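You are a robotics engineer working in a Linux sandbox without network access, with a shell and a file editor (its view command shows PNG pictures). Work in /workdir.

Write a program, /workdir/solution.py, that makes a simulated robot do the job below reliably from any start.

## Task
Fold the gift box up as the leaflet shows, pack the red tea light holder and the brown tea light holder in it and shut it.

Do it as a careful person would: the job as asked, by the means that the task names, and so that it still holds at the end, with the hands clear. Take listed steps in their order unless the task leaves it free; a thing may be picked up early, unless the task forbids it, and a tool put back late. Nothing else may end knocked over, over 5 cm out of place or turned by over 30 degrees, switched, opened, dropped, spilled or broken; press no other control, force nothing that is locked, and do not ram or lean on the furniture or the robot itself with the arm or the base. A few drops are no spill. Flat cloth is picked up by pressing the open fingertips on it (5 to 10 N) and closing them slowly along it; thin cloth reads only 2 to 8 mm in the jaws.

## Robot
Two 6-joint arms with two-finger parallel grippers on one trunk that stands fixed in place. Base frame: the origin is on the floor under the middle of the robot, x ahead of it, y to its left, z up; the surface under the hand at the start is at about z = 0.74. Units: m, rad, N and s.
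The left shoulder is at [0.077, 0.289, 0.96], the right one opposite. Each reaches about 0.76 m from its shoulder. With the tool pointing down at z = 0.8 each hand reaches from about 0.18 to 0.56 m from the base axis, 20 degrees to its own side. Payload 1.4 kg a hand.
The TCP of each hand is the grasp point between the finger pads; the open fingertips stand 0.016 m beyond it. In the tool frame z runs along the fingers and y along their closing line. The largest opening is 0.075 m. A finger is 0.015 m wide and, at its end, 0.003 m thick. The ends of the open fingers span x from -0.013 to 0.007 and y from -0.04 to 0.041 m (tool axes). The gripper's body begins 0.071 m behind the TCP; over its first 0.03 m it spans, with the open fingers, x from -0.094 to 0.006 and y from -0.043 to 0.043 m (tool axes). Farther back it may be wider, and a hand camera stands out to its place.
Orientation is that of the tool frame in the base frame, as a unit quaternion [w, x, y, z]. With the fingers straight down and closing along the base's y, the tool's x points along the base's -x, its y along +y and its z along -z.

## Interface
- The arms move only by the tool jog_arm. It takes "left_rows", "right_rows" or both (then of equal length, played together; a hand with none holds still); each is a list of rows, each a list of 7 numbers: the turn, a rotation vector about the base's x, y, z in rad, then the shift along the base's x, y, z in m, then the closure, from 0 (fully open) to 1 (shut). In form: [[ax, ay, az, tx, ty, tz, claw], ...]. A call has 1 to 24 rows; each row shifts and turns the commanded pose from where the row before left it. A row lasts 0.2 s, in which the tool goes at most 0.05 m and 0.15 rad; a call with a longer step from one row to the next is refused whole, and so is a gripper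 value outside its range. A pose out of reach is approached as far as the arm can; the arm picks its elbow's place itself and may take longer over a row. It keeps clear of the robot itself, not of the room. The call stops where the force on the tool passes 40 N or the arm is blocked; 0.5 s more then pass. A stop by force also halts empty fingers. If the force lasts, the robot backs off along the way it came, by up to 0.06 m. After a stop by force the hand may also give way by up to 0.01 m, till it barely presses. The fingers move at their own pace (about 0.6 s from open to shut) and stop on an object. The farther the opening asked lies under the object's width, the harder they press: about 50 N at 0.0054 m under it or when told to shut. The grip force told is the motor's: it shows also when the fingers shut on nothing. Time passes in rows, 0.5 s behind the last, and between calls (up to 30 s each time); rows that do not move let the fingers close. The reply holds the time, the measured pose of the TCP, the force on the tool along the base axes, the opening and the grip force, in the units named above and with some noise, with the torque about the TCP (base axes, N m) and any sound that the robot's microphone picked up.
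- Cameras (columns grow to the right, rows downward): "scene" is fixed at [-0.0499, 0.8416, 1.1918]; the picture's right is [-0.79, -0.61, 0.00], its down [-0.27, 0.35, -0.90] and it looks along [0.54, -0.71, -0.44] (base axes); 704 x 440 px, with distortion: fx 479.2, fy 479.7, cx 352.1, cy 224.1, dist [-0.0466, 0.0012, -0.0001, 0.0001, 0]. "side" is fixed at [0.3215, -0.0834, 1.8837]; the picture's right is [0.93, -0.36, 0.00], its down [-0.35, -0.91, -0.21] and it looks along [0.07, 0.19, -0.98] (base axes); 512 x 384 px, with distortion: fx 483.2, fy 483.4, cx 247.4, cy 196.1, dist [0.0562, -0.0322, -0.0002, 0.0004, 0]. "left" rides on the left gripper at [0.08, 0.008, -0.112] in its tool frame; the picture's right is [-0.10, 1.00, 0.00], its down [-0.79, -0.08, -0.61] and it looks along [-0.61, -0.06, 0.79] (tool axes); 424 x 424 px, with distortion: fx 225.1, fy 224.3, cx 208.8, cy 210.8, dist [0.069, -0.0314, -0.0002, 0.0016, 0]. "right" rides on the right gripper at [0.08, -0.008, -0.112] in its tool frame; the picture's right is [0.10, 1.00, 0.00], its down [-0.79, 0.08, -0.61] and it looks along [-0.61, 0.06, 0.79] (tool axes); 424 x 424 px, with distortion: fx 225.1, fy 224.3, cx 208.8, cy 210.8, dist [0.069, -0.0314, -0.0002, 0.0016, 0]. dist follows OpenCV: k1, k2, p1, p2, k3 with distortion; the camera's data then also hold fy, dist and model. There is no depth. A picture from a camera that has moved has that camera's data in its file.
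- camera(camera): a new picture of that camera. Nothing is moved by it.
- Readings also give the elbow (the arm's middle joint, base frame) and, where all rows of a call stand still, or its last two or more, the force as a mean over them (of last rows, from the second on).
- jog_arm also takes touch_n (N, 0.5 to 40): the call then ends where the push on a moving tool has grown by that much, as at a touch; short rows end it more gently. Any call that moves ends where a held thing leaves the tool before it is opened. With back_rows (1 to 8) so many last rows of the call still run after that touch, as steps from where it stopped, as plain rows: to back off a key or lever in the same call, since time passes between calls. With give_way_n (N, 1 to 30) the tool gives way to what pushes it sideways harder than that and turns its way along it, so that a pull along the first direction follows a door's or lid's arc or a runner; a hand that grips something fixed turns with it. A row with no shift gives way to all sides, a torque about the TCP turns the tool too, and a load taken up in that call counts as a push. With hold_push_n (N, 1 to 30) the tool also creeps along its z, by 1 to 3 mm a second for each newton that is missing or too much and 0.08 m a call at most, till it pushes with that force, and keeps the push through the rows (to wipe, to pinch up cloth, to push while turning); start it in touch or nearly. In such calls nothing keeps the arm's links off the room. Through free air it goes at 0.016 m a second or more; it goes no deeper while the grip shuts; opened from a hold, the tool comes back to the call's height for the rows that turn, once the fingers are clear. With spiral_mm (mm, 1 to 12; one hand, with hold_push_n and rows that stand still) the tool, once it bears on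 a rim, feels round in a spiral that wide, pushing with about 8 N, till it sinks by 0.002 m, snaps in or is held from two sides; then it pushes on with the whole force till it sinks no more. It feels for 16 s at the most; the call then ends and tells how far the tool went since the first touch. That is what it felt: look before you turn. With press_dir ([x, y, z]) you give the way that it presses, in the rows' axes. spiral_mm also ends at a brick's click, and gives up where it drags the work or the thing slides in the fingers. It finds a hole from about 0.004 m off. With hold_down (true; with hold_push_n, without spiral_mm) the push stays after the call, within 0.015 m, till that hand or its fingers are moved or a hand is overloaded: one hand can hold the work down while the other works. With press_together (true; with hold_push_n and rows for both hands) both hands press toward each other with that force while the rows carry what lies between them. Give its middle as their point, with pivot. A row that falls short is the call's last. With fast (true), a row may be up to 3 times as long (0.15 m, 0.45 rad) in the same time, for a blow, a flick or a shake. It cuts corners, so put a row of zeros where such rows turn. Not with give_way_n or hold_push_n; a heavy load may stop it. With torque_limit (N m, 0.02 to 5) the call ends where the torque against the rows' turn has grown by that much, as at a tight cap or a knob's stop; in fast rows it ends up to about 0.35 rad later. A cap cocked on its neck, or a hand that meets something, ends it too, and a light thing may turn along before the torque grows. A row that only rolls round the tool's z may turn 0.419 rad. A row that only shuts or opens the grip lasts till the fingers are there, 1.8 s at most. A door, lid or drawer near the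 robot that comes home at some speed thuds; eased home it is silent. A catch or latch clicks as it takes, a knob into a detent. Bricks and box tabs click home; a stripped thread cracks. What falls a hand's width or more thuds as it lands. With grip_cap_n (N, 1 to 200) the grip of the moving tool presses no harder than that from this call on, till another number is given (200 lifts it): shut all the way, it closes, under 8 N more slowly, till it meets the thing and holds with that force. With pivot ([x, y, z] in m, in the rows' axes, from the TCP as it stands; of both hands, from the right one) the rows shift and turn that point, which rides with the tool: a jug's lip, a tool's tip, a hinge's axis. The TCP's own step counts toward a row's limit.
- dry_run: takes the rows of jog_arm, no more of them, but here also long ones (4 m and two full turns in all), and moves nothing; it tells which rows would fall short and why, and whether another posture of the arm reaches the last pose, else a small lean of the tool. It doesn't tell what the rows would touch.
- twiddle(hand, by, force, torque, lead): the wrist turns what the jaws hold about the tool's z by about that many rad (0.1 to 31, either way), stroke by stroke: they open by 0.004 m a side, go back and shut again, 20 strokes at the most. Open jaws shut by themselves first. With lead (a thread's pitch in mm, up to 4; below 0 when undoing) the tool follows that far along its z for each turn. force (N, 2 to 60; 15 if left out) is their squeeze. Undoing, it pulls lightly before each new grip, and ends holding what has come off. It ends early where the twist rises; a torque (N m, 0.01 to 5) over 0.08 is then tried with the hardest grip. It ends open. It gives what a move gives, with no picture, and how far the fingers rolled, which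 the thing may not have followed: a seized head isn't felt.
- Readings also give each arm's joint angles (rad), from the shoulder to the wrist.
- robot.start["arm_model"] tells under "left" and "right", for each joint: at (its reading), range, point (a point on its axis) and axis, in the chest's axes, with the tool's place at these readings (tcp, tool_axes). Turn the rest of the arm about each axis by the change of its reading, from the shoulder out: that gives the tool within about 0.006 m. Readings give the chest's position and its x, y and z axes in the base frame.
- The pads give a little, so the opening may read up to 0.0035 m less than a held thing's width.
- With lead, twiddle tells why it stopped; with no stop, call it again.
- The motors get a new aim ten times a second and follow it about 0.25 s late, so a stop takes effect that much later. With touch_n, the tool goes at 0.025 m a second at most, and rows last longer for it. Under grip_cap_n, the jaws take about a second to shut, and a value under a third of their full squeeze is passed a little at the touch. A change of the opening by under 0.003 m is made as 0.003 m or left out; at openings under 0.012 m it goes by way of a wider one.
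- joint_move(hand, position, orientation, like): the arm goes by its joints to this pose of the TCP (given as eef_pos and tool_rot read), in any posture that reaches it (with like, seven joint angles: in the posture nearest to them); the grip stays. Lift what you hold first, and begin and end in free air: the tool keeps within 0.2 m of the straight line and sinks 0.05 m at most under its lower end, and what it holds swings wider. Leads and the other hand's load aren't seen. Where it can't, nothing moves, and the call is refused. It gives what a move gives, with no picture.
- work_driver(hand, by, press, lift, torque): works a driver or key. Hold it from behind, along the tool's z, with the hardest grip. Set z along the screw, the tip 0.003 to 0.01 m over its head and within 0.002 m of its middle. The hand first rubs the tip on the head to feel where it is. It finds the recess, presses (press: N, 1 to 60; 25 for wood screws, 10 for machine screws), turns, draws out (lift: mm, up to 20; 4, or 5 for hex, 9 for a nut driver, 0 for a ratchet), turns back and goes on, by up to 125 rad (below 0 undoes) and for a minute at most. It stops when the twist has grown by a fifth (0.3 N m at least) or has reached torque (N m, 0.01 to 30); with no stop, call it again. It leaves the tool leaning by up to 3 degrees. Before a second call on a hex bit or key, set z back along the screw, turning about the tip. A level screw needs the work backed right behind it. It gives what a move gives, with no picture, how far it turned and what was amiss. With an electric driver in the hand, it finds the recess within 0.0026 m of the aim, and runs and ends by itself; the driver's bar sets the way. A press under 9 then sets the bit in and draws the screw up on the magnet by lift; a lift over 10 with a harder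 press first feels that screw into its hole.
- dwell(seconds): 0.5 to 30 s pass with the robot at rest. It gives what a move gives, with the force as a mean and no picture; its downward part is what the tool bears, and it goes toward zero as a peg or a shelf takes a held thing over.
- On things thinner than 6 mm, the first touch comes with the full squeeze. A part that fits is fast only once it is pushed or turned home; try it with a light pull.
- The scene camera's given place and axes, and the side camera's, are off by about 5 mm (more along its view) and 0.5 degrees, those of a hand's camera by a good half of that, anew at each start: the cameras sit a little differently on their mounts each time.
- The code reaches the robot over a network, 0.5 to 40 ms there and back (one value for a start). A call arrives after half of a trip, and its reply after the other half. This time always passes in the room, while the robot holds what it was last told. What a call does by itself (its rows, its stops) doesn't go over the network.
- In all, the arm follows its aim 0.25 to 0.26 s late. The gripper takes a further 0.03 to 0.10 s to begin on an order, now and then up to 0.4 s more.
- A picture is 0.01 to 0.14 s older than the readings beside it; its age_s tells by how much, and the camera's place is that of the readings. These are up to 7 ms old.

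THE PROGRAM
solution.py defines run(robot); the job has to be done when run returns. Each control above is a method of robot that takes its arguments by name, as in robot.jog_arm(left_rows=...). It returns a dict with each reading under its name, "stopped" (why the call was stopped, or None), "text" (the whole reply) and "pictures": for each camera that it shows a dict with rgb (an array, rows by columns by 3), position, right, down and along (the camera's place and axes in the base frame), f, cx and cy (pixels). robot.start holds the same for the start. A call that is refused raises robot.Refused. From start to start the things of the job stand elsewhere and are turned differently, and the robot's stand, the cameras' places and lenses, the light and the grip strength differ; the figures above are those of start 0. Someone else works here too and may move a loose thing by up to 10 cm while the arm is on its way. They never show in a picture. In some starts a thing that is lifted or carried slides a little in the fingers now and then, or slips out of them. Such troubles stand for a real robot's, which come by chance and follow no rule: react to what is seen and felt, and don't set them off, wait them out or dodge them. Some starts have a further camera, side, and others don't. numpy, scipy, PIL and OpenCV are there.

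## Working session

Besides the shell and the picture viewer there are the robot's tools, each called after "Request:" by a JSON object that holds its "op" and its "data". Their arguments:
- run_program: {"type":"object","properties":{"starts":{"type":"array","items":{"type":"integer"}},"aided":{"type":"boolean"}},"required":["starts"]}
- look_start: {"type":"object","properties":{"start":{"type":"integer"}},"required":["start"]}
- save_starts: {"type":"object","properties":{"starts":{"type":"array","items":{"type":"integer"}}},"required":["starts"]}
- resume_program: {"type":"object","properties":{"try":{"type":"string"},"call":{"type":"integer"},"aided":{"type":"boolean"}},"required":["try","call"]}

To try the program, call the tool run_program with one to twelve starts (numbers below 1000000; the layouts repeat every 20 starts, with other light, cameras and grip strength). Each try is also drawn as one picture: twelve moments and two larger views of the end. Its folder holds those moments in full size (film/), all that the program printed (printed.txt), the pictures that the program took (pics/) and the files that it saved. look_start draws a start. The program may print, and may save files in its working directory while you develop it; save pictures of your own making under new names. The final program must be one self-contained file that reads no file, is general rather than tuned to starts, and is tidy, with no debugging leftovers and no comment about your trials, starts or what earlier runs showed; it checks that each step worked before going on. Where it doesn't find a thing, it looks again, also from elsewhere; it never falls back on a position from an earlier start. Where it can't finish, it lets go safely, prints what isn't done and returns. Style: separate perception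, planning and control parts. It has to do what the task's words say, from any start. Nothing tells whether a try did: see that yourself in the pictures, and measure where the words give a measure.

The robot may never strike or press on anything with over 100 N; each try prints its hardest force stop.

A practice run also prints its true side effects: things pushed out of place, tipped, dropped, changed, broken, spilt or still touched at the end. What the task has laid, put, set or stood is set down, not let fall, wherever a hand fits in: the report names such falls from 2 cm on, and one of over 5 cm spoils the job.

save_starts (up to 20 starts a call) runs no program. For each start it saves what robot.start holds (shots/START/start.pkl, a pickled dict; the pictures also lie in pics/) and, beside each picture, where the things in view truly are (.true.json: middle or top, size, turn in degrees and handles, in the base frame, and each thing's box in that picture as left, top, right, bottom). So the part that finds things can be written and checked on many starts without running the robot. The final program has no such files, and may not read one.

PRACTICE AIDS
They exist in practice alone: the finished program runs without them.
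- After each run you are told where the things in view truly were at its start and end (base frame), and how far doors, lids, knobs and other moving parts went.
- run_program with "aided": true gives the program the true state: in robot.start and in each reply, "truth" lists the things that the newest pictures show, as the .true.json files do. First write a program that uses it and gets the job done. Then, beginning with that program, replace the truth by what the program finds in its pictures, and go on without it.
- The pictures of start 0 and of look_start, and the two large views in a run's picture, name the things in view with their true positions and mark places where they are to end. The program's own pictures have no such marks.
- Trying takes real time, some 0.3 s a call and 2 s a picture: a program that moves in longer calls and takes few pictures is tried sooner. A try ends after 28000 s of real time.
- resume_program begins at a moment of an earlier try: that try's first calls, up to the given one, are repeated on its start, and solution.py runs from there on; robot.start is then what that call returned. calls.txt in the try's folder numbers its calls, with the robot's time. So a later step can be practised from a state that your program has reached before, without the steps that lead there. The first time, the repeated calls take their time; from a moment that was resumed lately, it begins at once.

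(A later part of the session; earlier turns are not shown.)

Request:
{"op": "run_program", "data": {"starts": [140,141,142,143,144,145,146,147,148,149,150,151], "aided": true}}

```text
start 140: the program ran to its end; ended at 1883 s after 704 calls; force stops 1, the hardest at 40 N; side effects: none; picture: runs/112_start140/film.png
truly, at the start (base frame, m): gift box middle [0.386, 0.145, 0.741], turned 23.0 degrees; tea light holder middle [0.436, -0.12, 0.749], turned 142.0 degrees; gift box inside top [0.385, 0.147, 0.743], turned 23.0 degrees; tea light holder middle [0.593, -0.068, 0.749], turned -109.0 degrees; gift box back wall middle [0.344, 0.242, 0.741], turned to -0.0 degrees (shut 90.0, open 0.0); gift box left side middle [0.284, 0.101, 0.741], turned to 0.0 degrees (shut 90.0, open 0.0); maple band middle [0.325, -0.243, 0.746], turned -90.0 degrees; gift box left back ear middle [0.243, 0.198, 0.741], turned to 0.0 degrees (shut 90.0, open 0.0); gift box right side middle [0.487, 0.189, 0.741], turned to 0.0 degrees (shut 90.0, open 0.0); gift box left front ear middle [0.326, 0.003, 0.741], turned to -0.0 degrees (shut 90.0, open 0.0); gift box front wall middle [0.427, 0.048, 0.741], turned to -0.0 degrees (shut 90.0, open 0.0); gift box right back ear middle [0.445, 0.285, 0.741], turned to 0.0 degrees (shut 90.0, open 0.0); mill head middle [0.435, -0.243, 0.759], turned -90.0 degrees; gift box wall top middle [0.438, 0.023, 0.741], turned to -0.0 degrees (shut 90.0, open 0.0); gift box lid middle [0.304, 0.335, 0.741], turned to -0.0 degrees (shut 90.0, open 0.0); gift box inner wall middle [0.449, -0.002, 0.741], turned to 0.0 degrees (shut 90.0, open 0.0)
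truly, at the end (base frame, m): gift box middle [0.395, 0.066, 0.741], turned 1.0 degrees; tea light holder middle [0.355, 0.065, 0.752], turned 83.0 degrees; gift box inside top [0.395, 0.067, 0.743], turned 1.0 degrees; tea light holder middle [0.438, 0.069, 0.752], turned -154.0 degrees; gift box lid middle [0.395, 0.071, 0.786], turned to 92.9 degrees (shut 90.0, open 0.0); gift box left lid wing middle [0.313, 0.067, 0.768], turned to 92.6 degrees (shut 90.0, open 0.0); gift box wall top middle [0.396, -0.013, 0.789], turned to 91.5 degrees (shut 90.0, open 0.0); gift box left side middle [0.308, 0.064, 0.766], turned to 89.5 degrees (shut 90.0, open 0.0); gift box left back ear middle [0.334, 0.143, 0.766], turned to 89.6 degrees (shut 90.0, open 0.0); gift box back wall middle [0.393, 0.148, 0.766], turned to 89.6 degrees (shut 90.0, open 0.0); gift box inner wall middle [0.396, -0.009, 0.766], turned to 87.6 degrees (shut 90.0, open 0.0); gift box lid flap middle [0.396, -0.005, 0.763], turned to 87.2 degrees (shut 90.0, open 0.0); gift box left front ear middle [0.339, -0.014, 0.766], turned to 89.6 degrees (shut 90.0, open 0.0); gift box front wall middle [0.396, -0.016, 0.766], turned to 89.4 degrees (shut 90.0, open 0.0); gift box right lid wing middle [0.475, 0.07, 0.768], turned to 96.4 degrees (shut 90.0, open 0.0); gift box right side middle [0.481, 0.067, 0.766], turned to 89.5 degrees (shut 90.0, open 0.0)
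truly, parts that move: gift box back wall turns from 90 (shut) to 0 (open) degrees: -0 at the start, -0.9 to 90.5 on the way, 89.6 at the end; gift box left side turns from 90 (shut) to 0 (open) degrees: 0 at the start, 0 to 141.7 on the way, 89.5 at the end; gift box left back ear turns from 90 (shut) to 0 (open) degrees: 0 at the start, -15 to 147.7 on the way, 89.6 at the end; gift box right side turns from 90 (shut) to 0 (open) degrees: 0 at the start, 0 to 147.3 on the way, 89.5 at the end; gift box left front ear turns from 90 (shut) to 0 (open) degrees: -0 at the start, -15 to 139.2 on the way, 89.6 at the end; gift box front wall turns from 90 (shut) to 0 (open) degrees: -0 at the start, -0.1 to 91.2 on the way, 89.4 at the end; gift box right back ear turns from 90 (shut) to 0 (open) degrees: 0 at the start, -30.9 to 147.3 on the way, 89.6 at the end; gift box wall top turns from 90 (shut) to 0 (open) degrees: -0 at the start, -0 to 104.5 on the way, 91.5 at the end

start 141: the program ran to its end; ended at 2758 s after 1065 calls; force stops 0; side effects: none; picture: runs/112_start141/film.png
truly, at the start (base frame, m): gift box middle [0.297, 0.159, 0.741], turned 23.0 degrees; tea light holder middle [0.224, -0.11, 0.749], turned -166.0 degrees; gift box inside top [0.297, 0.161, 0.743], turned 23.0 degrees; tea light holder middle [0.432, -0.137, 0.749], turned 95.0 degrees; gift box inner wall middle [0.36, 0.012, 0.741], turned to 0.0 degrees (shut 90.0, open 0.0); gift box wall top middle [0.349, 0.037, 0.741], turned to -0.0 degrees (shut 90.0, open 0.0); gift box left front ear middle [0.237, 0.017, 0.741], turned to -0.0 degrees (shut 90.0, open 0.0); gift box front wall middle [0.338, 0.062, 0.741], turned to -0.0 degrees (shut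 90.0, open 0.0); gift box back wall middle [0.256, 0.257, 0.741], turned to -0.0 degrees (shut 90.0, open 0.0); gift box left side middle [0.195, 0.116, 0.741], turned to 0.0 degrees (shut 90.0, open 0.0); gift box leaflet middle [0.527, 0.166, 0.887], turned -91.0 degrees; mill head middle [0.335, -0.293, 0.759], turned -90.0 degrees; gift box right side middle [0.399, 0.203, 0.741], turned to 0.0 degrees (shut 90.0, open 0.0); gift box left back ear middle [0.155, 0.213, 0.741], turned to 0.0 degrees (shut 90.0, open 0.0); gift box right back ear middle [0.358, 0.299, 0.741], turned to 0.0 degrees (shut 90.0, open 0.0); maple band middle [0.225, -0.293, 0.746], turned -90.0 degrees
truly, at the end (base frame, m): gift box middle [0.354, 0.04, 0.741], turned 3.0 degrees; tea light holder middle [0.318, 0.039, 0.752], turned 150.0 degrees; gift box inside top [0.354, 0.042, 0.743], turned 3.0 degrees; tea light holder middle [0.387, 0.047, 0.752], turned -39.0 degrees; gift box lid middle [0.354, 0.047, 0.786], turned to 94.9 degrees (shut 90.0, open 0.0); gift box left lid wing middle [0.273, 0.04, 0.768], turned to 92.2 degrees (shut 90.0, open 0.0); gift box left side middle [0.268, 0.035, 0.766], turned to 89.9 degrees (shut 90.0, open 0.0); gift box left back ear middle [0.29, 0.115, 0.765], turned to 89.4 degrees (shut 90.0, open 0.0); gift box back wall middle [0.349, 0.123, 0.766], turned to 87.5 degrees (shut 90.0, open 0.0); gift box wall top middle [0.359, -0.038, 0.789], turned to 93.9 degrees (shut 90.0, open 0.0); gift box lid flap middle [0.358, -0.03, 0.763], turned to 84.7 degrees (shut 90.0, open 0.0); gift box inner wall middle [0.358, -0.034, 0.765], turned to 85.3 degrees (shut 90.0, open 0.0); gift box right back ear middle [0.409, 0.122, 0.765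], turned to 89.4 degrees (shut 90.0, open 0.0); gift box left front ear middle [0.301, -0.041, 0.766], turned to 89.6 degrees (shut 90.0, open 0.0); gift box right lid wing middle [0.435, 0.05, 0.768], turned to 93.7 degrees (shut 90.0, open 0.0); gift box front wall middle [0.359, -0.041, 0.766], turned to 89.4 degrees (shut 90.0, open 0.0)
truly, parts that move: gift box inner wall turns from 90 (shut) to 0 (open) degrees: 0 at the start, 0 to 108.5 on the way, 85.3 at the end; gift box wall top turns from 90 (shut) to 0 (open) degrees: -0 at the start, -0.1 to 111 on the way, 93.9 at the end; gift box left front ear turns from 90 (shut) to 0 (open) degrees: -0 at the start, -22.5 to 139.9 on the way, 89.6 at the end; gift box front wall turns from 90 (shut) to 0 (open) degrees: -0 at the start, -0.2 to 90.7 on the way, 89.4 at the end; gift box back wall turns from 90 (shut) to 0 (open) degrees: -0 at the start, -0.7 to 90.5 on the way, 87.5 at the end; gift box left side turns from 90 (shut) to 0 (open) degrees: 0 at the start, 0 to 144.1 on the way, 89.9 at the end; gift box right side turns from 90 (shut) to 0 (open) degrees: 0 at the start, 0 to 152.2 on the way, 90.3 at the end; gift box left back ear turns from 90 (shut) to 0 (open) degrees: 0 at the start, -22.4 to 147.1 on the way, 89.4 at the end

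start 142: the program ran to its end; ended at 2171 s after 834 calls; force stops 0; side effects: none; picture: runs/112_start142/film.png
truly, at the start (base frame, m): gift box middle [0.336, 0.162, 0.741], turned -8.0 degrees; tea light holder middle [0.25, -0.086, 0.749], turned 34.0 degrees; gift box inside top [0.336, 0.163, 0.743], turned -8.0 degrees; tea light holder middle [0.476, -0.151, 0.749], turned 171.0 degrees; gift box back wall middle [0.351, 0.266, 0.741], turned to -0.0 degrees (shut 90.0, open 0.0); gift box left side middle [0.226, 0.178, 0.741], turned to 0.0 degrees (shut 90.0, open 0.0); gift box left back ear middle [0.242, 0.282, 0.741], turned to 0.0 degrees (shut 90.0, open 0.0); gift box right side middle [0.445, 0.146, 0.741], turned to 0.0 degrees (shut 90.0, open 0.0); gift box leaflet middle [0.582, 0.202, 0.887], turned -90.0 degrees; gift box right back ear middle [0.46, 0.25, 0.741], turned to 0.0 degrees (shut 90.0, open 0.0); mill collar middle [0.305, -0.338, 0.748], turned -90.0 degrees; gift box front wall middle [0.321, 0.057, 0.741], turned to -0.0 degrees (shut 90.0, open 0.0); gift box lid middle [0.366, 0.366, 0.741], turned to 0.0 degrees (shut 90.0, open 0.0); gift box wall top middle [0.317, 0.03, 0.741], turned to -0.0 degrees (shut 90.0, open 0.0); gift box left lid wing middle [0.267, 0.383, 0.741], turned to 0.0 degrees (shut 90.0, open 0.0); gift box left front ear middle [0.211, 0.071, 0.741], turned to -0.0 degrees (shut 90.0, open 0.0)
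truly, at the end (base frame, m): gift box middle [0.381, 0.091, 0.741], turned -2.0 degrees; tea light holder middle [0.341, 0.094, 0.752], turned 64.0 degrees; gift box inside top [0.382, 0.092, 0.743], turned -2.0 degrees; tea light holder middle [0.42, 0.088, 0.752], turned -128.0 degrees; gift box lid middle [0.382, 0.097, 0.786], turned to 93.4 degrees (shut 90.0, open 0.0); gift box left lid wing middle [0.3, 0.097, 0.768], turned to 91.4 degrees (shut 90.0, open 0.0); gift box left side middle [0.295, 0.094, 0.766], turned to 89.5 degrees (shut 90.0, open 0.0); gift box wall top middle [0.379, 0.012, 0.79], turned to 88.6 degrees (shut 90.0, open 0.0); gift box left front ear middle [0.321, 0.014, 0.766], turned to 89.6 degrees (shut 90.0, open 0.0); gift box left back ear middle [0.325, 0.171, 0.766], turned to 89.5 degrees (shut 90.0, open 0.0); gift box inner wall middle [0.379, 0.016, 0.766], turned to 90.6 degrees (shut 90.0, open 0.0); gift box lid flap middle [0.379, 0.02, 0.763], turned to 86.6 degrees (shut 90.0, open 0.0); gift box front wall middle [0.378, 0.009, 0.766], turned to 89.4 degrees (shut 90.0, open 0.0); gift box back wall middle [0.384, 0.173, 0.766], turned to 89.0 degrees (shut 90.0, open 0.0); gift box right front ear middle [0.436, 0.01, 0.765], turned to 89.6 degrees (shut 90.0, open 0.0); gift box right lid wing middle [0.461, 0.091, 0.768], turned to 96.8 degrees (shut 90.0, open 0.0)
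truly, parts that move: gift box back wall turns from 90 (shut) to 0 (open) degrees: -0 at the start, -1 to 90.5 on the way, 89 at the end; gift box left side turns from 90 (shut) to 0 (open) degrees: 0 at the start, 0 to 145.6 on the way, 89.5 at the end; gift box left back ear turns from 90 (shut) to 0 (open) degrees: 0 at the start, -26.6 to 146.8 on the way, 89.5 at the end; gift box right side turns from 90 (shut) to 0 (open) degrees: 0 at the start, 0 to 149.2 on the way, 90 at the end; gift box right back ear turns from 90 (shut) to 0 (open) degrees: 0 at the start, -39.2 to 147.6 on the way, 89.5 at the end; gift box front wall turns from 90 (shut) to 0 (open) degrees: -0 at the start, -0.1 to 90.7 on the way, 89.4 at the end; gift box lid turns from 90 (shut) to 0 (open) degrees: 0 at the start, -0.7 to 93.4 on the way, 93.4 at the end; gift box wall top turns from 90 (shut) to 0 (open) degrees: -0 at the start, -0.1 to 109.4 on the way, 88.6 at the end

start 143: the program ran to its end; ended at 2171 s after 819 calls; force stops 0; side effects: none; picture: runs/112_start143/film.png
truly, at the start (base frame, m): gift box middle [0.308, -0.083, 0.741], turned -3.0 degrees; tea light holder middle [0.494, -0.187, 0.749], turned -13.0 degrees; gift box inside top [0.308, -0.081, 0.743], turned -3.0 degrees; tea light holder middle [0.284, -0.315, 0.749], turned 104.0 degrees; mill head middle [0.385, -0.393, 0.759], turned -90.0 degrees; gift box back wall middle [0.314, 0.023, 0.741], turned to -0.0 degrees (shut 90.0, open 0.0); mill collar middle [0.305, -0.488, 0.748], turned -90.0 degrees; maple band middle [0.275, -0.393, 0.746], turned -90.0 degrees; mill knob middle [0.405, -0.488, 0.75], turned -90.0 degrees; gift box left back ear middle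 [0.204, 0.029, 0.741], turned to 0.0 degrees (shut 90.0, open 0.0); gift box left side middle [0.197, -0.076, 0.741], turned to 0.0 degrees (shut 90.0, open 0.0); gift box lid middle [0.32, 0.123, 0.741], turned to 0.0 degrees (shut 90.0, open 0.0); gift box left lid wing middle [0.22, 0.133, 0.741], turned to 0.0 degrees (shut 90.0, open 0.0); gift box right back ear middle [0.424, 0.016, 0.741], turned to 0.0 degrees (shut 90.0, open 0.0); gift box right side middle [0.418, -0.089, 0.741], turned to 0.0 degrees (shut 90.0, open 0.0); gift box right lid wing middle [0.421, 0.12, 0.741], turned to 0.0 degrees (shut 90.0, open 0.0)
truly, at the end (base frame, m): gift box middle [0.387, -0.044, 0.741], turned -2.0 degrees; tea light holder middle [0.347, -0.04, 0.752], turned 48.0 degrees; gift box inside top [0.388, -0.042, 0.743], turned -2.0 degrees; tea light holder middle [0.418, -0.04, 0.752], turned 163.0 degrees; gift box back wall middle [0.39, 0.038, 0.766], turned to 88.0 degrees (shut 90.0, open 0.0); gift box lid middle [0.388, -0.037, 0.786], turned to 94.5 degrees (shut 90.0, open 0.0); gift box left back ear middle [0.33, 0.036, 0.766], turned to 89.4 degrees (shut 90.0, open 0.0); gift box leaflet middle [0.582, 0.089, 0.887], turned -89.0 degrees; gift box right side middle [0.474, -0.047, 0.766], turned to 89.6 degrees (shut 90.0, open 0.0); gift box left lid wing middle [0.306, -0.037, 0.768], turned to 91.2 degrees (shut 90.0, open 0.0); gift box left side middle [0.301, -0.042, 0.766], turned to 89.6 degrees (shut 90.0, open 0.0); mill collar middle [0.305, -0.488, 0.748], turned -90.0 degrees; gift box wall top middle [0.385, -0.123, 0.789], turned to 93.5 degrees (shut 90.0, open 0.0); gift box lid flap middle [0.386, -0.114, 0.763], turned to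 85.3 degrees (shut 90.0, open 0.0); gift box inner wall middle [0.385, -0.119, 0.765], turned to 85.7 degrees (shut 90.0, open 0.0); gift box front wall middle [0.385, -0.126, 0.766], turned to 89.4 degrees (shut 90.0, open 0.0)
truly, parts that move: gift box back wall turns from 90 (shut) to 0 (open) degrees: -0 at the start, -0.9 to 90.5 on the way, 88 at the end; gift box left back ear turns from 90 (shut) to 0 (open) degrees: 0 at the start, -29.7 to 147.1 on the way, 89.4 at the end; gift box left side turns from 90 (shut) to 0 (open) degrees: 0 at the start, 0 to 147.1 on the way, 89.6 at the end; gift box lid turns from 90 (shut) to 0 (open) degrees: 0 at the start, -0.8 to 94.5 on the way, 94.5 at the end; gift box left lid wing turns from 90 (shut) to 0 (open) degrees: 0 at the start, 0 to 153.3 on the way, 91.2 at the end; gift box right back ear turns from 90 (shut) to 0 (open) degrees: 0 at the start, -28 to 147.5 on the way, 89.4 at the end; gift box right side turns from 90 (shut) to 0 (open) degrees: 0 at the start, 0 to 146.7 on the way, 89.6 at the end; gift box right lid wing turns from 90 (shut) to 0 (open) degrees: 0 at the start, 0 to 164.6 on the way, 97.9 at the end

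start 144: the program ran to its end; ended at 2446 s after 934 calls; force stops 0; side effects: none; picture: runs/112_start144/film.png
truly, at the start (base frame, m): gift box middle [0.27, 0.182, 0.741], turned 11.0 degrees; tea light holder middle [0.357, -0.089, 0.749], turned -14.0 degrees; gift box inside top [0.27, 0.184, 0.743], turned 11.0 degrees; tea light holder middle [0.524, -0.117, 0.749], turned 139.0 degrees; mill collar middle [0.255, -0.338, 0.748], turned -90.0 degrees; mill knob middle [0.355, -0.338, 0.75], turned -90.0 degrees; mill foot middle [0.405, -0.458, 0.827], turned -90.0 degrees; pepper mill leaflet middle [0.533, -0.458, 0.887], turned -90.0 degrees; mill head middle [0.335, -0.243, 0.759], turned -90.0 degrees; maple band middle [0.225, -0.243, 0.746], turned -90.0 degrees; gift box front wall middle [0.29, 0.078, 0.741], turned to -0.0 degrees (shut 90.0, open 0.0); gift box right side middle [0.379, 0.202, 0.741], turned to 0.0 degrees (shut 90.0, open 0.0); gift box leaflet middle [0.533, 0.202, 0.887], turned -90.0 degrees; gift box back wall middle [0.251, 0.286, 0.741], turned to -0.0 degrees (shut 90.0, open 0.0); gift box wall top middle [0.295, 0.051, 0.741], turned to -0.0 degrees (shut 90.0, open 0.0); gift box left side middle [0.162, 0.162, 0.741], turned to 0.0 degrees (shut 90.0, open 0.0)
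truly, at the end (base frame, m): gift box middle [0.301, 0.039, 0.741], turned -12.0 degrees; tea light holder middle [0.336, 0.031, 0.752], turned 71.0 degrees; gift box inside top [0.301, 0.041, 0.743], turned -12.0 degrees; tea light holder middle [0.264, 0.066, 0.752], turned -113.0 degrees; gift box lid middle [0.302, 0.046, 0.786], turned to 94.5 degrees (shut 90.0, open 0.0); gift box back wall middle [0.317, 0.12, 0.766], turned to 88.0 degrees (shut 90.0, open 0.0); gift box right back ear middle [0.375, 0.104, 0.766], turned to 89.4 degrees (shut 90.0, open 0.0); gift box right lid wing middle [0.38, 0.027, 0.768], turned to 95.6 degrees (shut 90.0, open 0.0); gift box left back ear middle [0.258, 0.128, 0.766], turned to 89.4 degrees (shut 90.0, open 0.0); gift box right side middle [0.385, 0.021, 0.766], turned to 89.6 degrees (shut 90.0, open 0.0); gift box wall top middle [0.285, -0.038, 0.789], turned to 92.4 degrees (shut 90.0, open 0.0); gift box left lid wing middle [0.222, 0.06, 0.768], turned to 92.7 degrees (shut 90.0, open 0.0); gift box left side middle [0.216, 0.057, 0.766], turned to 89.6 degrees (shut 90.0, open 0.0); gift box lid flap middle [0.286, -0.03, 0.763], turned to 85.3 degrees (shut 90.0, open 0.0); gift box inner wall middle [0.285, -0.034, 0.766], turned to 86.8 degrees (shut 90.0, open 0.0); gift box front wall middle [0.284, -0.041, 0.766], turned to 89.4 degrees (shut 90.0, open 0.0)
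truly, parts that move: gift box front wall turns from 90 (shut) to 0 (open) degrees: -0 at the start, -0.1 to 91.2 on the way, 89.4 at the end; gift box right side turns from 90 (shut) to 0 (open) degrees: 0 at the start, 0 to 146.6 on the way, 89.6 at the end; gift box back wall turns from 90 (shut) to 0 (open) degrees: -0 at the start, -1.4 to 90.5 on the way, 88 at the end; gift box wall top turns from 90 (shut) to 0 (open) degrees: -0 at the start, -0.1 to 114.1 on the way, 92.4 at the end; gift box left side turns from 90 (shut) to 0 (open) degrees: 0 at the start, 0 to 146.2 on the way, 89.6 at the end; gift box right front ear turns from 90 (shut) to 0 (open) degrees: -0 at the start, -27.9 to 139 on the way, 89.6 at the end; gift box inner wall turns from 90 (shut) to 0 (open) degrees: 0 at the start, -0.1 to 102.4 on the way, 86.8 at the end; gift box right back ear turns from 90 (shut) to 0 (open) degrees: 0 at the start, -27.9 to 147.3 on the way, 89.4 at the end

start 145: the program ran to its end; ended at 2370 s after 903 calls; force stops 0; side effects: none; picture: runs/112_start145/film.png
truly, at the start (base frame, m): gift box middle [0.285, 0.052, 0.741], turned 20.0 degrees; tea light holder middle [0.197, -0.238, 0.749], turned 79.0 degrees; gift box inside top [0.285, 0.053, 0.743], turned 20.0 degrees; tea light holder middle [0.354, -0.233, 0.749], turned 151.0 degrees; gift box front wall middle [0.321, -0.048, 0.741], turned to -0.0 degrees (shut 90.0, open 0.0); mill head middle [0.335, -0.393, 0.759], turned -90.0 degrees; gift box left side middle [0.181, 0.015, 0.741], turned to 0.0 degrees (shut 90.0, open 0.0); gift box wall top middle [0.33, -0.074, 0.741], turned to -0.0 degrees (shut 90.0, open 0.0); gift box left front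 ear middle [0.217, -0.087, 0.741], turned to -0.0 degrees (shut 90.0, open 0.0); gift box inner wall middle [0.339, -0.099, 0.741], turned to 0.0 degrees (shut 90.0, open 0.0); gift box right side middle [0.39, 0.088, 0.741], turned to 0.0 degrees (shut 90.0, open 0.0); gift box back wall middle [0.25, 0.151, 0.741], turned to -0.0 degrees (shut 90.0, open 0.0); gift box right front ear middle [0.425, -0.013, 0.741], turned to -0.0 degrees (shut 90.0, open 0.0); maple band middle [0.225, -0.393, 0.746], turned -90.0 degrees; gift box left back ear middle [0.146, 0.114, 0.741], turned to 0.0 degrees (shut 90.0, open 0.0); gift box leaflet middle [0.533, 0.052, 0.887], turned -90.0 degrees
truly, at the end (base frame, m): gift box middle [0.355, -0.04, 0.741], turned -1.0 degrees; tea light holder middle [0.312, -0.034, 0.752], turned 49.0 degrees; gift box inside top [0.355, -0.039, 0.743], turned -1.0 degrees; tea light holder middle [0.386, -0.039, 0.752], turned 76.0 degrees; gift box lid middle [0.355, -0.033, 0.788], turned to 93.7 degrees (shut 90.0, open 0.0); gift box left lid wing middle [0.273, -0.035, 0.769], turned to 91.1 degrees (shut 90.0, open 0.0); gift box left back ear middle [0.296, 0.039, 0.766], turned to 89.4 degrees (shut 90.0, open 0.0); gift box left side middle [0.268, -0.039, 0.766], turned to 89.7 degrees (shut 90.0, open 0.0); gift box back wall middle [0.356, 0.042, 0.766], turned to 87.4 degrees (shut 90.0, open 0.0); gift box wall top middle [0.354, -0.119, 0.789], turned to 92.0 degrees (shut 90.0, open 0.0); gift box lid flap middle [0.354, -0.111, 0.767], turned to 85.8 degrees (shut 90.0, open 0.0); gift box right back ear middle [0.416, 0.037, 0.766], turned to 89.4 degrees (shut 90.0, open 0.0); gift box inner wall middle [0.354,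 -0.115, 0.766], turned to 87.3 degrees (shut 90.0, open 0.0); gift box right lid wing middle [0.435, -0.037, 0.77], turned to 95.4 degrees (shut 90.0, open 0.0); gift box left front ear middle [0.296, -0.118, 0.766], turned to 89.6 degrees (shut 90.0, open 0.0); gift box front wall middle [0.353, -0.122, 0.766], turned to 89.4 degrees (shut 90.0, open 0.0)
truly, parts that move: gift box front wall turns from 90 (shut) to 0 (open) degrees: -0 at the start, -0.1 to 91.1 on the way, 89.4 at the end; gift box left side turns from 90 (shut) to 0 (open) degrees: 0 at the start, 0 to 146.4 on the way, 89.7 at the end; gift box wall top turns from 90 (shut) to 0 (open) degrees: -0 at the start, -0.1 to 112.7 on the way, 92 at the end; gift box left front ear turns from 90 (shut) to 0 (open) degrees: -0 at the start, -27.9 to 139.4 on the way, 89.6 at the end; gift box inner wall turns from 90 (shut) to 0 (open) degrees: 0 at the start, 0 to 105 on the way, 87.3 at the end; gift box right side turns from 90 (shut) to 0 (open) degrees: 0 at the start, 0 to 146.5 on the way, 89.7 at the end; gift box back wall turns from 90 (shut) to 0 (open) degrees: -0 at the start, -1.3 to 90.5 on the way, 87.4 at the end; gift box right front ear turns from 90 (shut) to 0 (open) degrees: -0 at the start, -27.9 to 138.8 on the way, 89.6 at the end

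start 146: the program ran to its end; ended at 2399 s after 970 calls; force stops 2, the hardest at 40 N; side effects: none; picture: runs/112_start146/film.png
truly, at the start (base frame, m): gift box middle [0.379, 0.204, 0.741], turned 19.0 degrees; tea light holder middle [0.348, -0.036, 0.749], turned 4.0 degrees; gift box inside top [0.379, 0.206, 0.743], turned 19.0 degrees; tea light holder middle [0.361, -0.128, 0.749], turned 14.0 degrees; mill collar middle [0.355, -0.338, 0.748], turned -90.0 degrees; gift box left side middle [0.274, 0.169, 0.741], turned to 0.0 degrees (shut 90.0, open 0.0); gift box back wall middle [0.346, 0.305, 0.741], turned to -0.0 degrees (shut 90.0, open 0.0); gift box left back ear middle [0.241, 0.269, 0.741], turned to 0.0 degrees (shut 90.0, open 0.0); gift box front wall middle [0.413, 0.104, 0.741], turned to -0.0 degrees (shut 90.0, open 0.0); gift box left front ear middle [0.309, 0.067, 0.741], turned to -0.0 degrees (shut 90.0, open 0.0); gift box right side middle [0.484, 0.24, 0.741], turned to 0.0 degrees (shut 90.0, open 0.0); maple band middle [0.325, -0.243, 0.746], turned -90.0 degrees; mill knob middle [0.455, -0.338, 0.75], turned -90.0 degrees; gift box right back ear middle [0.451, 0.339, 0.741], turned to 0.0 degrees (shut 90.0, open 0.0); gift box wall top middle [0.422, 0.078, 0.741], turned to -0.0 degrees (shut 90.0, open 0.0); gift box lid middle [0.314, 0.4, 0.741], turned to -0.0 degrees (shut 90.0, open 0.0)
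truly, at the end (base frame, m): gift box middle [0.421, 0.06, 0.741], turned -1.0 degrees; tea light holder middle [0.374, 0.064, 0.752], turned 48.0 degrees; gift box inside top [0.421, 0.061, 0.743], turned -1.0 degrees; tea light holder middle [0.449, 0.067, 0.752], turned 72.0 degrees; gift box lid middle [0.421, 0.067, 0.786], turned to 94.9 degrees (shut 90.0, open 0.0); gift box left lid wing middle [0.34, 0.066, 0.768], turned to 92.6 degrees (shut 90.0, open 0.0); gift box wall top middle [0.419, -0.019, 0.789], turned to 94.7 degrees (shut 90.0, open 0.0); gift box left side middle [0.334, 0.061, 0.766], turned to 89.8 degrees (shut 90.0, open 0.0); gift box left back ear middle [0.362, 0.139, 0.766], turned to 89.4 degrees (shut 90.0, open 0.0); gift box back wall middle [0.422, 0.142, 0.766], turned to 87.5 degrees (shut 90.0, open 0.0); gift box lid flap middle [0.42, -0.01, 0.763], turned to 84.7 degrees (shut 90.0, open 0.0); gift box inner wall middle [0.419, -0.015, 0.765], turned to 84.4 degrees (shut 90.0, open 0.0); gift box left front ear middle [0.362, -0.018, 0.766], turned to 89.6 degrees (shut 90.0, open 0.0); gift box front wall middle [0.419, -0.022, 0.766], turned to 89.4 degrees (shut 90.0, open 0.0); gift box right lid wing middle [0.501, 0.063, 0.768], turned to 94.3 degrees (shut 90.0, open 0.0); gift box right back ear middle [0.482, 0.137, 0.766], turned to 89.4 degrees (shut 90.0, open 0.0)
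truly, parts that move: gift box left side turns from 90 (shut) to 0 (open) degrees: 0 at the start, 0 to 148.8 on the way, 89.8 at the end; gift box back wall turns from 90 (shut) to 0 (open) degrees: -0 at the start, -1.2 to 90.5 on the way, 87.5 at the end; gift box left back ear turns from 90 (shut) to 0 (open) degrees: 0 at the start, -37.7 to 147.3 on the way, 89.4 at the end; gift box front wall turns from 90 (shut) to 0 (open) degrees: -0 at the start, -0.1 to 91.2 on the way, 89.4 at the end; gift box left front ear turns from 90 (shut) to 0 (open) degrees: -0 at the start, -37.7 to 138.3 on the way, 89.6 at the end; gift box right side turns from 90 (shut) to 0 (open) degrees: 0 at the start, 0 to 150.6 on the way, 89.8 at the end; gift box right back ear turns from 90 (shut) to 0 (open) degrees: 0 at the start, -44.9 to 147.2 on the way, 89.4 at the end; gift box wall top turns from 90 (shut) to 0 (open) degrees: -0 at the start, -0.1 to 117 on the way, 94.7 at the end

start 147: the program ran to its end; ended at 2765 s after 1113 calls; force stops 0; side effects: none; picture: runs/112_start147/film.png
truly, at the start (base frame, m): gift box middle [0.27, 0.169, 0.741], turned 1.0 degrees; tea light holder middle [0.193, -0.068, 0.749], turned -67.0 degrees; gift box inside top [0.27, 0.171, 0.743], turned 1.0 degrees; tea light holder middle [0.313, -0.106, 0.749], turned 39.0 degrees; mill collar middle [0.255, -0.338, 0.748], turned -90.0 degrees; mill knob middle [0.355, -0.338, 0.75], turned -90.0 degrees; mill foot middle [0.405, -0.458, 0.827], turned -90.0 degrees; gift box leaflet middle [0.526, 0.208, 0.887], turned -89.0 degrees; pepper mill leaflet middle [0.533, -0.458, 0.887], turned -90.0 degrees; gift box right back ear middle [0.379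, 0.275, 0.741], turned to 0.0 degrees (shut 90.0, open 0.0); mill head middle [0.335, -0.243, 0.759], turned -90.0 degrees; gift box back wall middle [0.269, 0.275, 0.741], turned to -0.0 degrees (shut 90.0, open 0.0); gift box right side middle [0.38, 0.17, 0.741], turned to 0.0 degrees (shut 90.0, open 0.0); maple band middle [0.225, -0.243, 0.746], turned -90.0 degrees; gift box right lid wing middle [0.368, 0.379, 0.741], turned to 0.0 degrees (shut 90.0, open 0.0); gift box lid middle [0.267, 0.375, 0.741], turned to 0.0 degrees (shut 90.0, open 0.0)
truly, at the end (base frame, m): gift box middle [0.351, 0.083, 0.741], turned -2.0 degrees; tea light holder middle [0.397, 0.084, 0.752], turned 82.0 degrees; gift box inside top [0.351, 0.084, 0.743], turned -2.0 degrees; tea light holder middle [0.315, 0.083, 0.752], turned 100.0 degrees; gift box lid middle [0.351, 0.09, 0.788], turned to 93.9 degrees (shut 90.0, open 0.0); gift box back wall middle [0.353, 0.165, 0.766], turned to 87.5 degrees (shut 90.0, open 0.0); gift box right back ear middle [0.413, 0.159, 0.766], turned to 89.4 degrees (shut 90.0, open 0.0); gift box left back ear middle [0.293, 0.163, 0.766], turned to 89.4 degrees (shut 90.0, open 0.0); gift box right lid wing middle [0.431, 0.085, 0.769], turned to 95.8 degrees (shut 90.0, open 0.0); gift box right side middle [0.438, 0.08, 0.766], turned to 89.5 degrees (shut 90.0, open 0.0); gift box left lid wing middle [0.27, 0.089, 0.769], turned to 92.5 degrees (shut 90.0, open 0.0); gift box leaflet middle [0.526, 0.208, 0.887], turned -89.0 degrees; gift box wall top middle [0.349, 0.004, 0.789], turned to 92.4 degrees (shut 90.0, open 0.0); gift box left side middle [0.264, 0.085, 0.766], turned to 89.5 degrees (shut 90.0, open 0.0); gift box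 lid flap middle [0.349, 0.013, 0.766], turned to 85.8 degrees (shut 90.0, open 0.0); gift box inner wall middle [0.349, 0.008, 0.766], turned to 86.7 degrees (shut 90.0, open 0.0)
truly, parts that move: gift box right back ear turns from 90 (shut) to 0 (open) degrees: 0 at the start, -28 to 147.7 on the way, 89.4 at the end; gift box back wall turns from 90 (shut) to 0 (open) degrees: -0 at the start, -0.5 to 90.6 on the way, 87.5 at the end; gift box right side turns from 90 (shut) to 0 (open) degrees: 0 at the start, 0 to 146.7 on the way, 89.5 at the end; gift box right lid wing turns from 90 (shut) to 0 (open) degrees: 0 at the start, 0 to 160.3 on the way, 95.8 at the end; gift box lid turns from 90 (shut) to 0 (open) degrees: 0 at the start, -0.9 to 93.9 on the way, 93.9 at the end; gift box inner wall turns from 90 (shut) to 0 (open) degrees: 0 at the start, 0 to 108.8 on the way, 86.7 at the end; gift box wall top turns from 90 (shut) to 0 (open) degrees: -0 at the start, -0 to 112 on the way, 92.4 at the end; gift box left back ear turns from 90 (shut) to 0 (open) degrees: 0 at the start, -28 to 147.4 on the way, 89.4 at the end

start 148: the program ran to its end; ended at 2616 s after 978 calls; force stops 0; side effects: none; picture: runs/112_start148/film.png
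truly, at the start (base frame, m): gift box middle [0.249, 0.188, 0.741], turned -7.0 degrees; tea light holder middle [0.288, -0.094, 0.749], turned 89.0 degrees; gift box inside top [0.25, 0.19, 0.743], turned -7.0 degrees; tea light holder middle [0.373, 0.003, 0.749], turned 103.0 degrees; gift box inner wall middle [0.23, 0.029, 0.741], turned to 0.0 degrees (shut 90.0, open 0.0); gift box wall top middle [0.233, 0.056, 0.741], turned to -0.0 degrees (shut 90.0, open 0.0); gift box front wall middle [0.237, 0.083, 0.741], turned to -0.0 degrees (shut 90.0, open 0.0); gift box right front ear middle [0.346, 0.068, 0.741], turned to -0.0 degrees (shut 90.0, open 0.0); gift box back wall middle [0.262, 0.293, 0.741], turned to -0.0 degrees (shut 90.0, open 0.0); gift box right back ear middle [0.372, 0.279, 0.741], turned to 0.0 degrees (shut 90.0, open 0.0); mill head middle [0.335, -0.193, 0.759], turned -90.0 degrees; gift box leaflet middle [0.531, 0.255, 0.887], turned -91.0 degrees; maple band middle [0.225, -0.193, 0.746], turned -90.0 degrees; gift box right side middle [0.359, 0.175, 0.741], turned to 0.0 degrees (shut 90.0, open 0.0); gift box lid middle [0.274, 0.393, 0.741], turned to 0.0 degrees (shut 90.0, open 0.0); gift box right lid wing middle [0.374, 0.384, 0.741], turned to 0.0 degrees (shut 90.0, open 0.0)
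truly, at the end (base frame, m): gift box middle [0.36, 0.063, 0.741], turned 1.0 degrees; gift box inside top [0.36, 0.065, 0.743], turned 1.0 degrees; tea light holder middle [0.32, 0.063, 0.752], turned -15.0 degrees; gift box lid middle [0.36, 0.07, 0.786], turned to 94.0 degrees (shut 90.0, open 0.0); gift box left lid wing middle [0.278, 0.067, 0.768], turned to 89.0 degrees (shut 90.0, open 0.0); gift box left side middle [0.273, 0.062, 0.766], turned to 89.6 degrees (shut 90.0, open 0.0); gift box wall top middle [0.361, -0.015, 0.789], turned to 93.2 degrees (shut 90.0, open 0.0); gift box left back ear middle [0.3, 0.141, 0.766], turned to 89.5 degrees (shut 90.0, open 0.0); gift box back wall middle [0.359, 0.146, 0.766], turned to 88.4 degrees (shut 90.0, open 0.0); gift box lid flap middle [0.361, -0.007, 0.763], turned to 85.8 degrees (shut 90.0, open 0.0); gift box inner wall middle [0.361, -0.011, 0.765], turned to 85.9 degrees (shut 90.0, open 0.0); gift box front wall middle [0.361, -0.018, 0.766], turned to 89.4 degrees (shut 90.0, open 0.0); gift box right back ear middle [0.419, 0.142, 0.766], turned to 89.5 degrees (shut 90.0, open 0.0); gift box right side middle [0.447, 0.064, 0.766], turned to 89.6 degrees (shut 90.0, open 0.0); gift box right front ear middle [0.418, -0.014, 0.766], turned to 89.6 degrees (shut 90.0, open 0.0); mill barrel middle [0.39, -0.613, 0.775], turned -90.0 degrees
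truly, parts that move: gift box inner wall turns from 90 (shut) to 0 (open) degrees: 0 at the start, -0.1 to 110.8 on the way, 85.9 at the end; gift box wall top turns from 90 (shut) to 0 (open) degrees: -0 at the start, -0.1 to 110 on the way, 93.2 at the end; gift box front wall turns from 90 (shut) to 0 (open) degrees: -0 at the start, -0.2 to 90.8 on the way, 89.4 at the end; gift box right front ear turns from 90 (shut) to 0 (open) degrees: -0 at the start, -27.8 to 138.9 on the way, 89.6 at the end; gift box back wall turns from 90 (shut) to 0 (open) degrees: -0 at the start, -0.7 to 90.5 on the way, 88.4 at the end; gift box right back ear turns from 90 (shut) to 0 (open) degrees: 0 at the start, -28.3 to 147.9 on the way, 89.5 at the end; gift box right side turns from 90 (shut) to 0 (open) degrees: 0 at the start, 0 to 148.2 on the way, 89.6 at the end; gift box lid turns from 90 (shut) to 0 (open) degrees: 0 at the start, -0.6 to 94 on the way, 94 at the end

start 149: the program ran to its end; ended at 2433 s after 939 calls; force stops 2, the hardest at 40 N; side effects: none; picture: runs/112_start149/film.png
truly, at the start (base frame, m): gift box middle [0.334, 0.186, 0.741], turned -8.0 degrees; tea light holder middle [0.246, -0.05, 0.749], turned -122.0 degrees; gift box inside top [0.334, 0.188, 0.743], turned -8.0 degrees; tea light holder middle [0.456, -0.096, 0.749], turned -74.0 degrees; mill foot middle [0.455, -0.458, 0.827], turned -90.0 degrees; pepper mill leaflet middle [0.583, -0.458, 0.887], turned -90.0 degrees; gift box back wall middle [0.348, 0.291, 0.741], turned to -0.0 degrees (shut 90.0, open 0.0); mill knob middle [0.405, -0.338, 0.75], turned -90.0 degrees; mill collar middle [0.305, -0.338, 0.748], turned -90.0 degrees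; gift box right side middle [0.443, 0.171, 0.741], turned to 0.0 degrees (shut 90.0, open 0.0); gift box left side middle [0.224, 0.202, 0.741], turned to 0.0 degrees (shut 90.0, open 0.0); gift box front wall middle [0.319, 0.082, 0.741], turned to -0.0 degrees (shut 90.0, open 0.0); gift box right back ear middle [0.458, 0.275, 0.741], turned to 0.0 degrees (shut 90.0, open 0.0); gift box left back ear middle [0.239, 0.306, 0.741], turned to 0.0 degrees (shut 90.0, open 0.0); gift box leaflet middle [0.582, 0.202, 0.887], turned -90.0 degrees; gift box wall top middle [0.315, 0.054, 0.741], turned to -0.0 degrees (shut 90.0, open 0.0)
truly, at the end (base frame, m): gift box middle [0.401, 0.068, 0.741], turned 2.0 degrees; tea light holder middle [0.358, 0.068, 0.752], turned 30.0 degrees; gift box inside top [0.401, 0.069, 0.743], turned 2.0 degrees; tea light holder middle [0.443, 0.055, 0.752], turned -11.0 degrees; gift box left back ear middle [0.339, 0.144, 0.766], turned to 89.4 degrees (shut 90.0, open 0.0); gift box left lid wing middle [0.32, 0.07, 0.768], turned to 94.5 degrees (shut 90.0, open 0.0); gift box back wall middle [0.398, 0.15, 0.766], turned to 87.5 degrees (shut 90.0, open 0.0); gift box left side middle [0.314, 0.065, 0.766], turned to 89.7 degrees (shut 90.0, open 0.0); gift box lid middle [0.401, 0.075, 0.786], turned to 94.9 degrees (shut 90.0, open 0.0); gift box right back ear middle [0.458, 0.148, 0.766], turned to 89.4 degrees (shut 90.0, open 0.0); gift box wall top middle [0.404, -0.011, 0.789], turned to 94.0 degrees (shut 90.0, open 0.0); gift box left front ear middle [0.346, -0.013, 0.766], turned to 89.6 degrees (shut 90.0, open 0.0); mill collar middle [0.305, -0.338, 0.748], turned -90.0 degrees; gift box lid flap middle [0.404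, -0.002, 0.763], turned to 84.7 degrees (shut 90.0, open 0.0); gift box right lid wing middle [0.481, 0.075, 0.768], turned to 95.6 degrees (shut 90.0, open 0.0); gift box inner wall middle [0.404, -0.007, 0.765], turned to 85.2 degrees (shut 90.0, open 0.0)
truly, parts that move: gift box back wall turns from 90 (shut) to 0 (open) degrees: -0 at the start, -1.5 to 90.5 on the way, 87.5 at the end; gift box right side turns from 90 (shut) to 0 (open) degrees: 0 at the start, 0 to 146 on the way, 89.7 at the end; gift box left side turns from 90 (shut) to 0 (open) degrees: 0 at the start, 0 to 142.4 on the way, 89.7 at the end; gift box front wall turns from 90 (shut) to 0 (open) degrees: -0 at the start, -0.1 to 91.2 on the way, 89.4 at the end; gift box right back ear turns from 90 (shut) to 0 (open) degrees: 0 at the start, -27.7 to 147 on the way, 89.4 at the end; gift box left back ear turns from 90 (shut) to 0 (open) degrees: 0 at the start, -17.9 to 147.5 on the way, 89.4 at the end; gift box wall top turns from 90 (shut) to 0 (open) degrees: -0 at the start, -0.1 to 115.1 on the way, 94 at the end; gift box right front ear turns from 90 (shut) to 0 (open) degrees: -0 at the start, -27.7 to 139.1 on the way, 89.6 at the end

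start 150: the program ran to its end; ended at 2469 s after 915 calls; force stops 0; side effects: none; picture: runs/112_start150/film.png
truly, at the start (base frame, m): gift box middle [0.28, 0.261, 0.741], turned 2.0 degrees; tea light holder middle [0.249, -0.044, 0.749], turned -63.0 degrees; gift box inside top [0.28, 0.263, 0.743], turned 2.0 degrees; tea light holder middle [0.464, -0.034, 0.749], turned 18.0 degrees; mill foot middle [0.405, -0.408, 0.827], turned -90.0 degrees; gift box back wall middle [0.277, 0.367, 0.741], turned to -0.0 degrees (shut 90.0, open 0.0); mill knob middle [0.355, -0.288, 0.75], turned -90.0 degrees; gift box right back ear middle [0.388, 0.369, 0.741], turned to 0.0 degrees (shut 90.0, open 0.0); mill collar middle [0.255, -0.288, 0.748], turned -90.0 degrees; pepper mill leaflet middle [0.533, -0.408, 0.887], turned -90.0 degrees; gift box lid middle [0.274, 0.467, 0.741], turned to 0.0 degrees (shut 90.0, open 0.0); gift box right side middle [0.391, 0.264, 0.741], turned to 0.0 degrees (shut 90.0, open 0.0); gift box right lid wing middle [0.375, 0.473, 0.741], turned to 0.0 degrees (shut 90.0, open 0.0); gift box leaflet middle [0.532, 0.252, 0.887], turned -90.0 degrees; mill head middle [0.335, -0.193, 0.759], turned -90.0 degrees; gift box left back ear middle [0.167, 0.364, 0.741], turned to 0.0 degrees (shut 90.0, open 0.0)
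truly, at the end (base frame, m): gift box middle [0.353, 0.091, 0.741], turned 1.0 degrees; gift box inside top [0.353, 0.092, 0.743], turned 1.0 degrees; gift box lid middle [0.353, 0.096, 0.786], turned to 92.9 degrees (shut 90.0, open 0.0); gift box left lid wing middle [0.272, 0.093, 0.768], turned to 93.2 degrees (shut 90.0, open 0.0); gift box left side middle [0.267, 0.089, 0.766], turned to 89.5 degrees (shut 90.0, open 0.0); gift box wall top middle [0.354, 0.012, 0.789], turned to 91.1 degrees (shut 90.0, open 0.0); gift box left back ear middle [0.292, 0.168, 0.766], turned to 89.6 degrees (shut 90.0, open 0.0); gift box back wall middle [0.352, 0.173, 0.766], turned to 89.6 degrees (shut 90.0, open 0.0); gift box inner wall middle [0.354, 0.016, 0.766], turned to 88.1 degrees (shut 90.0, open 0.0); gift box lid flap middle [0.354, 0.02, 0.763], turned to 87.2 degrees (shut 90.0, open 0.0); gift box left front ear middle [0.297, 0.011, 0.766], turned to 89.6 degrees (shut 90.0, open 0.0); gift box front wall middle [0.354, 0.009, 0.766], turned to 89.4 degrees (shut 90.0, open 0.0); gift box right back ear middle [0.412, 0.17, 0.766], turned to 89.6 degrees (shut 90.0, open 0.0); gift box right lid wing middle [0.433, 0.095, 0.768], turned to 96.7 degrees (shut 90.0, open 0.0); gift box right side middle [0.44, 0.092, 0.766], turned to 89.5 degrees (shut 90.0, open 0.0); gift box right front ear middle [0.412, 0.013, 0.766], turned to 89.6 degrees (shut 90.0, open 0.0)
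truly, parts that move: gift box back wall turns from 90 (shut) to 0 (open) degrees: -0 at the start, -0.5 to 90.6 on the way, 89.6 at the end; gift box right back ear turns from 90 (shut) to 0 (open) degrees: 0 at the start, -28.1 to 147 on the way, 89.6 at the end; gift box lid turns from 90 (shut) to 0 (open) degrees: 0 at the start, -1.1 to 92.9 on the way, 92.9 at the end; gift box right side turns from 90 (shut) to 0 (open) degrees: 0 at the start, 0 to 146.8 on the way, 89.5 at the end; gift box right lid wing turns from 90 (shut) to 0 (open) degrees: 0 at the start, 0 to 161.9 on the way, 96.7 at the end; gift box left back ear turns from 90 (shut) to 0 (open) degrees: 0 at the start, -26.6 to 147.7 on the way, 89.6 at the end; gift box left lid wing turns from 90 (shut) to 0 (open) degrees: 0 at the start, 0 to 155.7 on the way, 93.2 at the end; gift box left side turns from 90 (shut) to 0 (open) degrees: 0 at the start, 0 to 145.6 on the way, 89.5 at the end

start 151: the program ran to its end; ended at 2436 s after 871 calls; force stops 1, the hardest at 40 N; side effects: none; picture: runs/112_start151/film.png
truly, at the start (base frame, m): gift box middle [0.389, 0.175, 0.741], turned 4.0 degrees; tea light holder middle [0.292, -0.126, 0.749], turned 93.0 degrees; gift box inside top [0.389, 0.177, 0.743], turned 4.0 degrees; tea light holder middle [0.441, -0.124, 0.749], turned 115.0 degrees; gift box left side middle [0.279, 0.168, 0.741], turned to 0.0 degrees (shut 90.0, open 0.0); gift box back wall middle [0.382, 0.281, 0.741], turned to -0.0 degrees (shut 90.0, open 0.0); gift box left back ear middle [0.272, 0.273, 0.741], turned to 0.0 degrees (shut 90.0, open 0.0); gift box front wall middle [0.397, 0.07, 0.741], turned to -0.0 degrees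 (shut 90.0, open 0.0); gift box left front ear middle [0.286, 0.06, 0.741], turned to -0.0 degrees (shut 90.0, open 0.0); gift box right side middle [0.5, 0.183, 0.741], turned to 0.0 degrees (shut 90.0, open 0.0); gift box wall top middle [0.398, 0.043, 0.741], turned to -0.0 degrees (shut 90.0, open 0.0); gift box right back ear middle [0.492, 0.288, 0.741], turned to 0.0 degrees (shut 90.0, open 0.0); mill collar middle [0.355, -0.338, 0.748], turned -90.0 degrees; gift box lid middle [0.375, 0.381, 0.741], turned to 0.0 degrees (shut 90.0, open 0.0); gift box left lid wing middle [0.274, 0.377, 0.741], turned to 0.0 degrees (shut 90.0, open 0.0); gift box inner wall middle [0.4, 0.016, 0.741], turned to 0.0 degrees (shut 90.0, open 0.0)
truly, at the end (base frame, m): gift box middle [0.403, 0.033, 0.741], turned 0.0 degrees; tea light holder middle [0.361, 0.043, 0.752], turned 18.0 degrees; gift box inside top [0.403, 0.034, 0.743], turned 0.0 degrees; tea light holder middle [0.436, 0.036, 0.752], turned -170.0 degrees; gift box lid middle [0.404, 0.04, 0.786], turned to 94.9 degrees (shut 90.0, open 0.0); gift box left lid wing middle [0.323, 0.038, 0.768], turned to 93.9 degrees (shut 90.0, open 0.0); gift box wall top middle [0.403, -0.046, 0.789], turned to 94.6 degrees (shut 90.0, open 0.0); gift box left side middle [0.317, 0.033, 0.766], turned to 90.1 degrees (shut 90.0, open 0.0); gift box left back ear middle [0.345, 0.111, 0.765], turned to 89.4 degrees (shut 90.0, open 0.0); gift box back wall middle [0.404, 0.115, 0.766], turned to 87.6 degrees (shut 90.0, open 0.0); gift box lid flap middle [0.403, -0.038, 0.763], turned to 84.8 degrees (shut 90.0, open 0.0); gift box inner wall middle [0.403, -0.042, 0.765], turned to 84.5 degrees (shut 90.0, open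 0.0); gift box left front ear middle [0.346, -0.045, 0.765], turned to 89.6 degrees (shut 90.0, open 0.0); gift box front wall middle [0.403, -0.049, 0.766], turned to 89.4 degrees (shut 90.0, open 0.0); gift box right lid wing middle [0.483, 0.037, 0.768], turned to 97.4 degrees (shut 90.0, open 0.0); gift box right back ear middle [0.463, 0.111, 0.765], turned to 89.4 degrees (shut 90.0, open 0.0)
truly, parts that move: gift box left side turns from 90 (shut) to 0 (open) degrees: 0 at the start, 0 to 149.9 on the way, 90.1 at the end; gift box back wall turns from 90 (shut) to 0 (open) degrees: -0 at the start, -1.3 to 90.5 on the way, 87.6 at the end; gift box left back ear turns from 90 (shut) to 0 (open) degrees: 0 at the start, -42 to 147.1 on the way, 89.4 at the end; gift box front wall turns from 90 (shut) to 0 (open) degrees: -0 at the start, -4.3 to 90.7 on the way, 89.4 at the end; gift box left front ear turns from 90 (shut) to 0 (open) degrees: -0 at the start, -42 to 138.3 on the way, 89.6 at the end; gift box right side turns from 90 (shut) to 0 (open) degrees: 0 at the start, 0 to 151.7 on the way, 90.1 at the end; gift box wall top turns from 90 (shut) to 0 (open) degrees: -0 at the start, -1.4 to 111 on the way, 94.6 at the end; gift box right back ear turns from 90 (shut) to 0 (open) degrees: 0 at the start, -48.8 to 147.4 on the way, 89.4 at the end
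```

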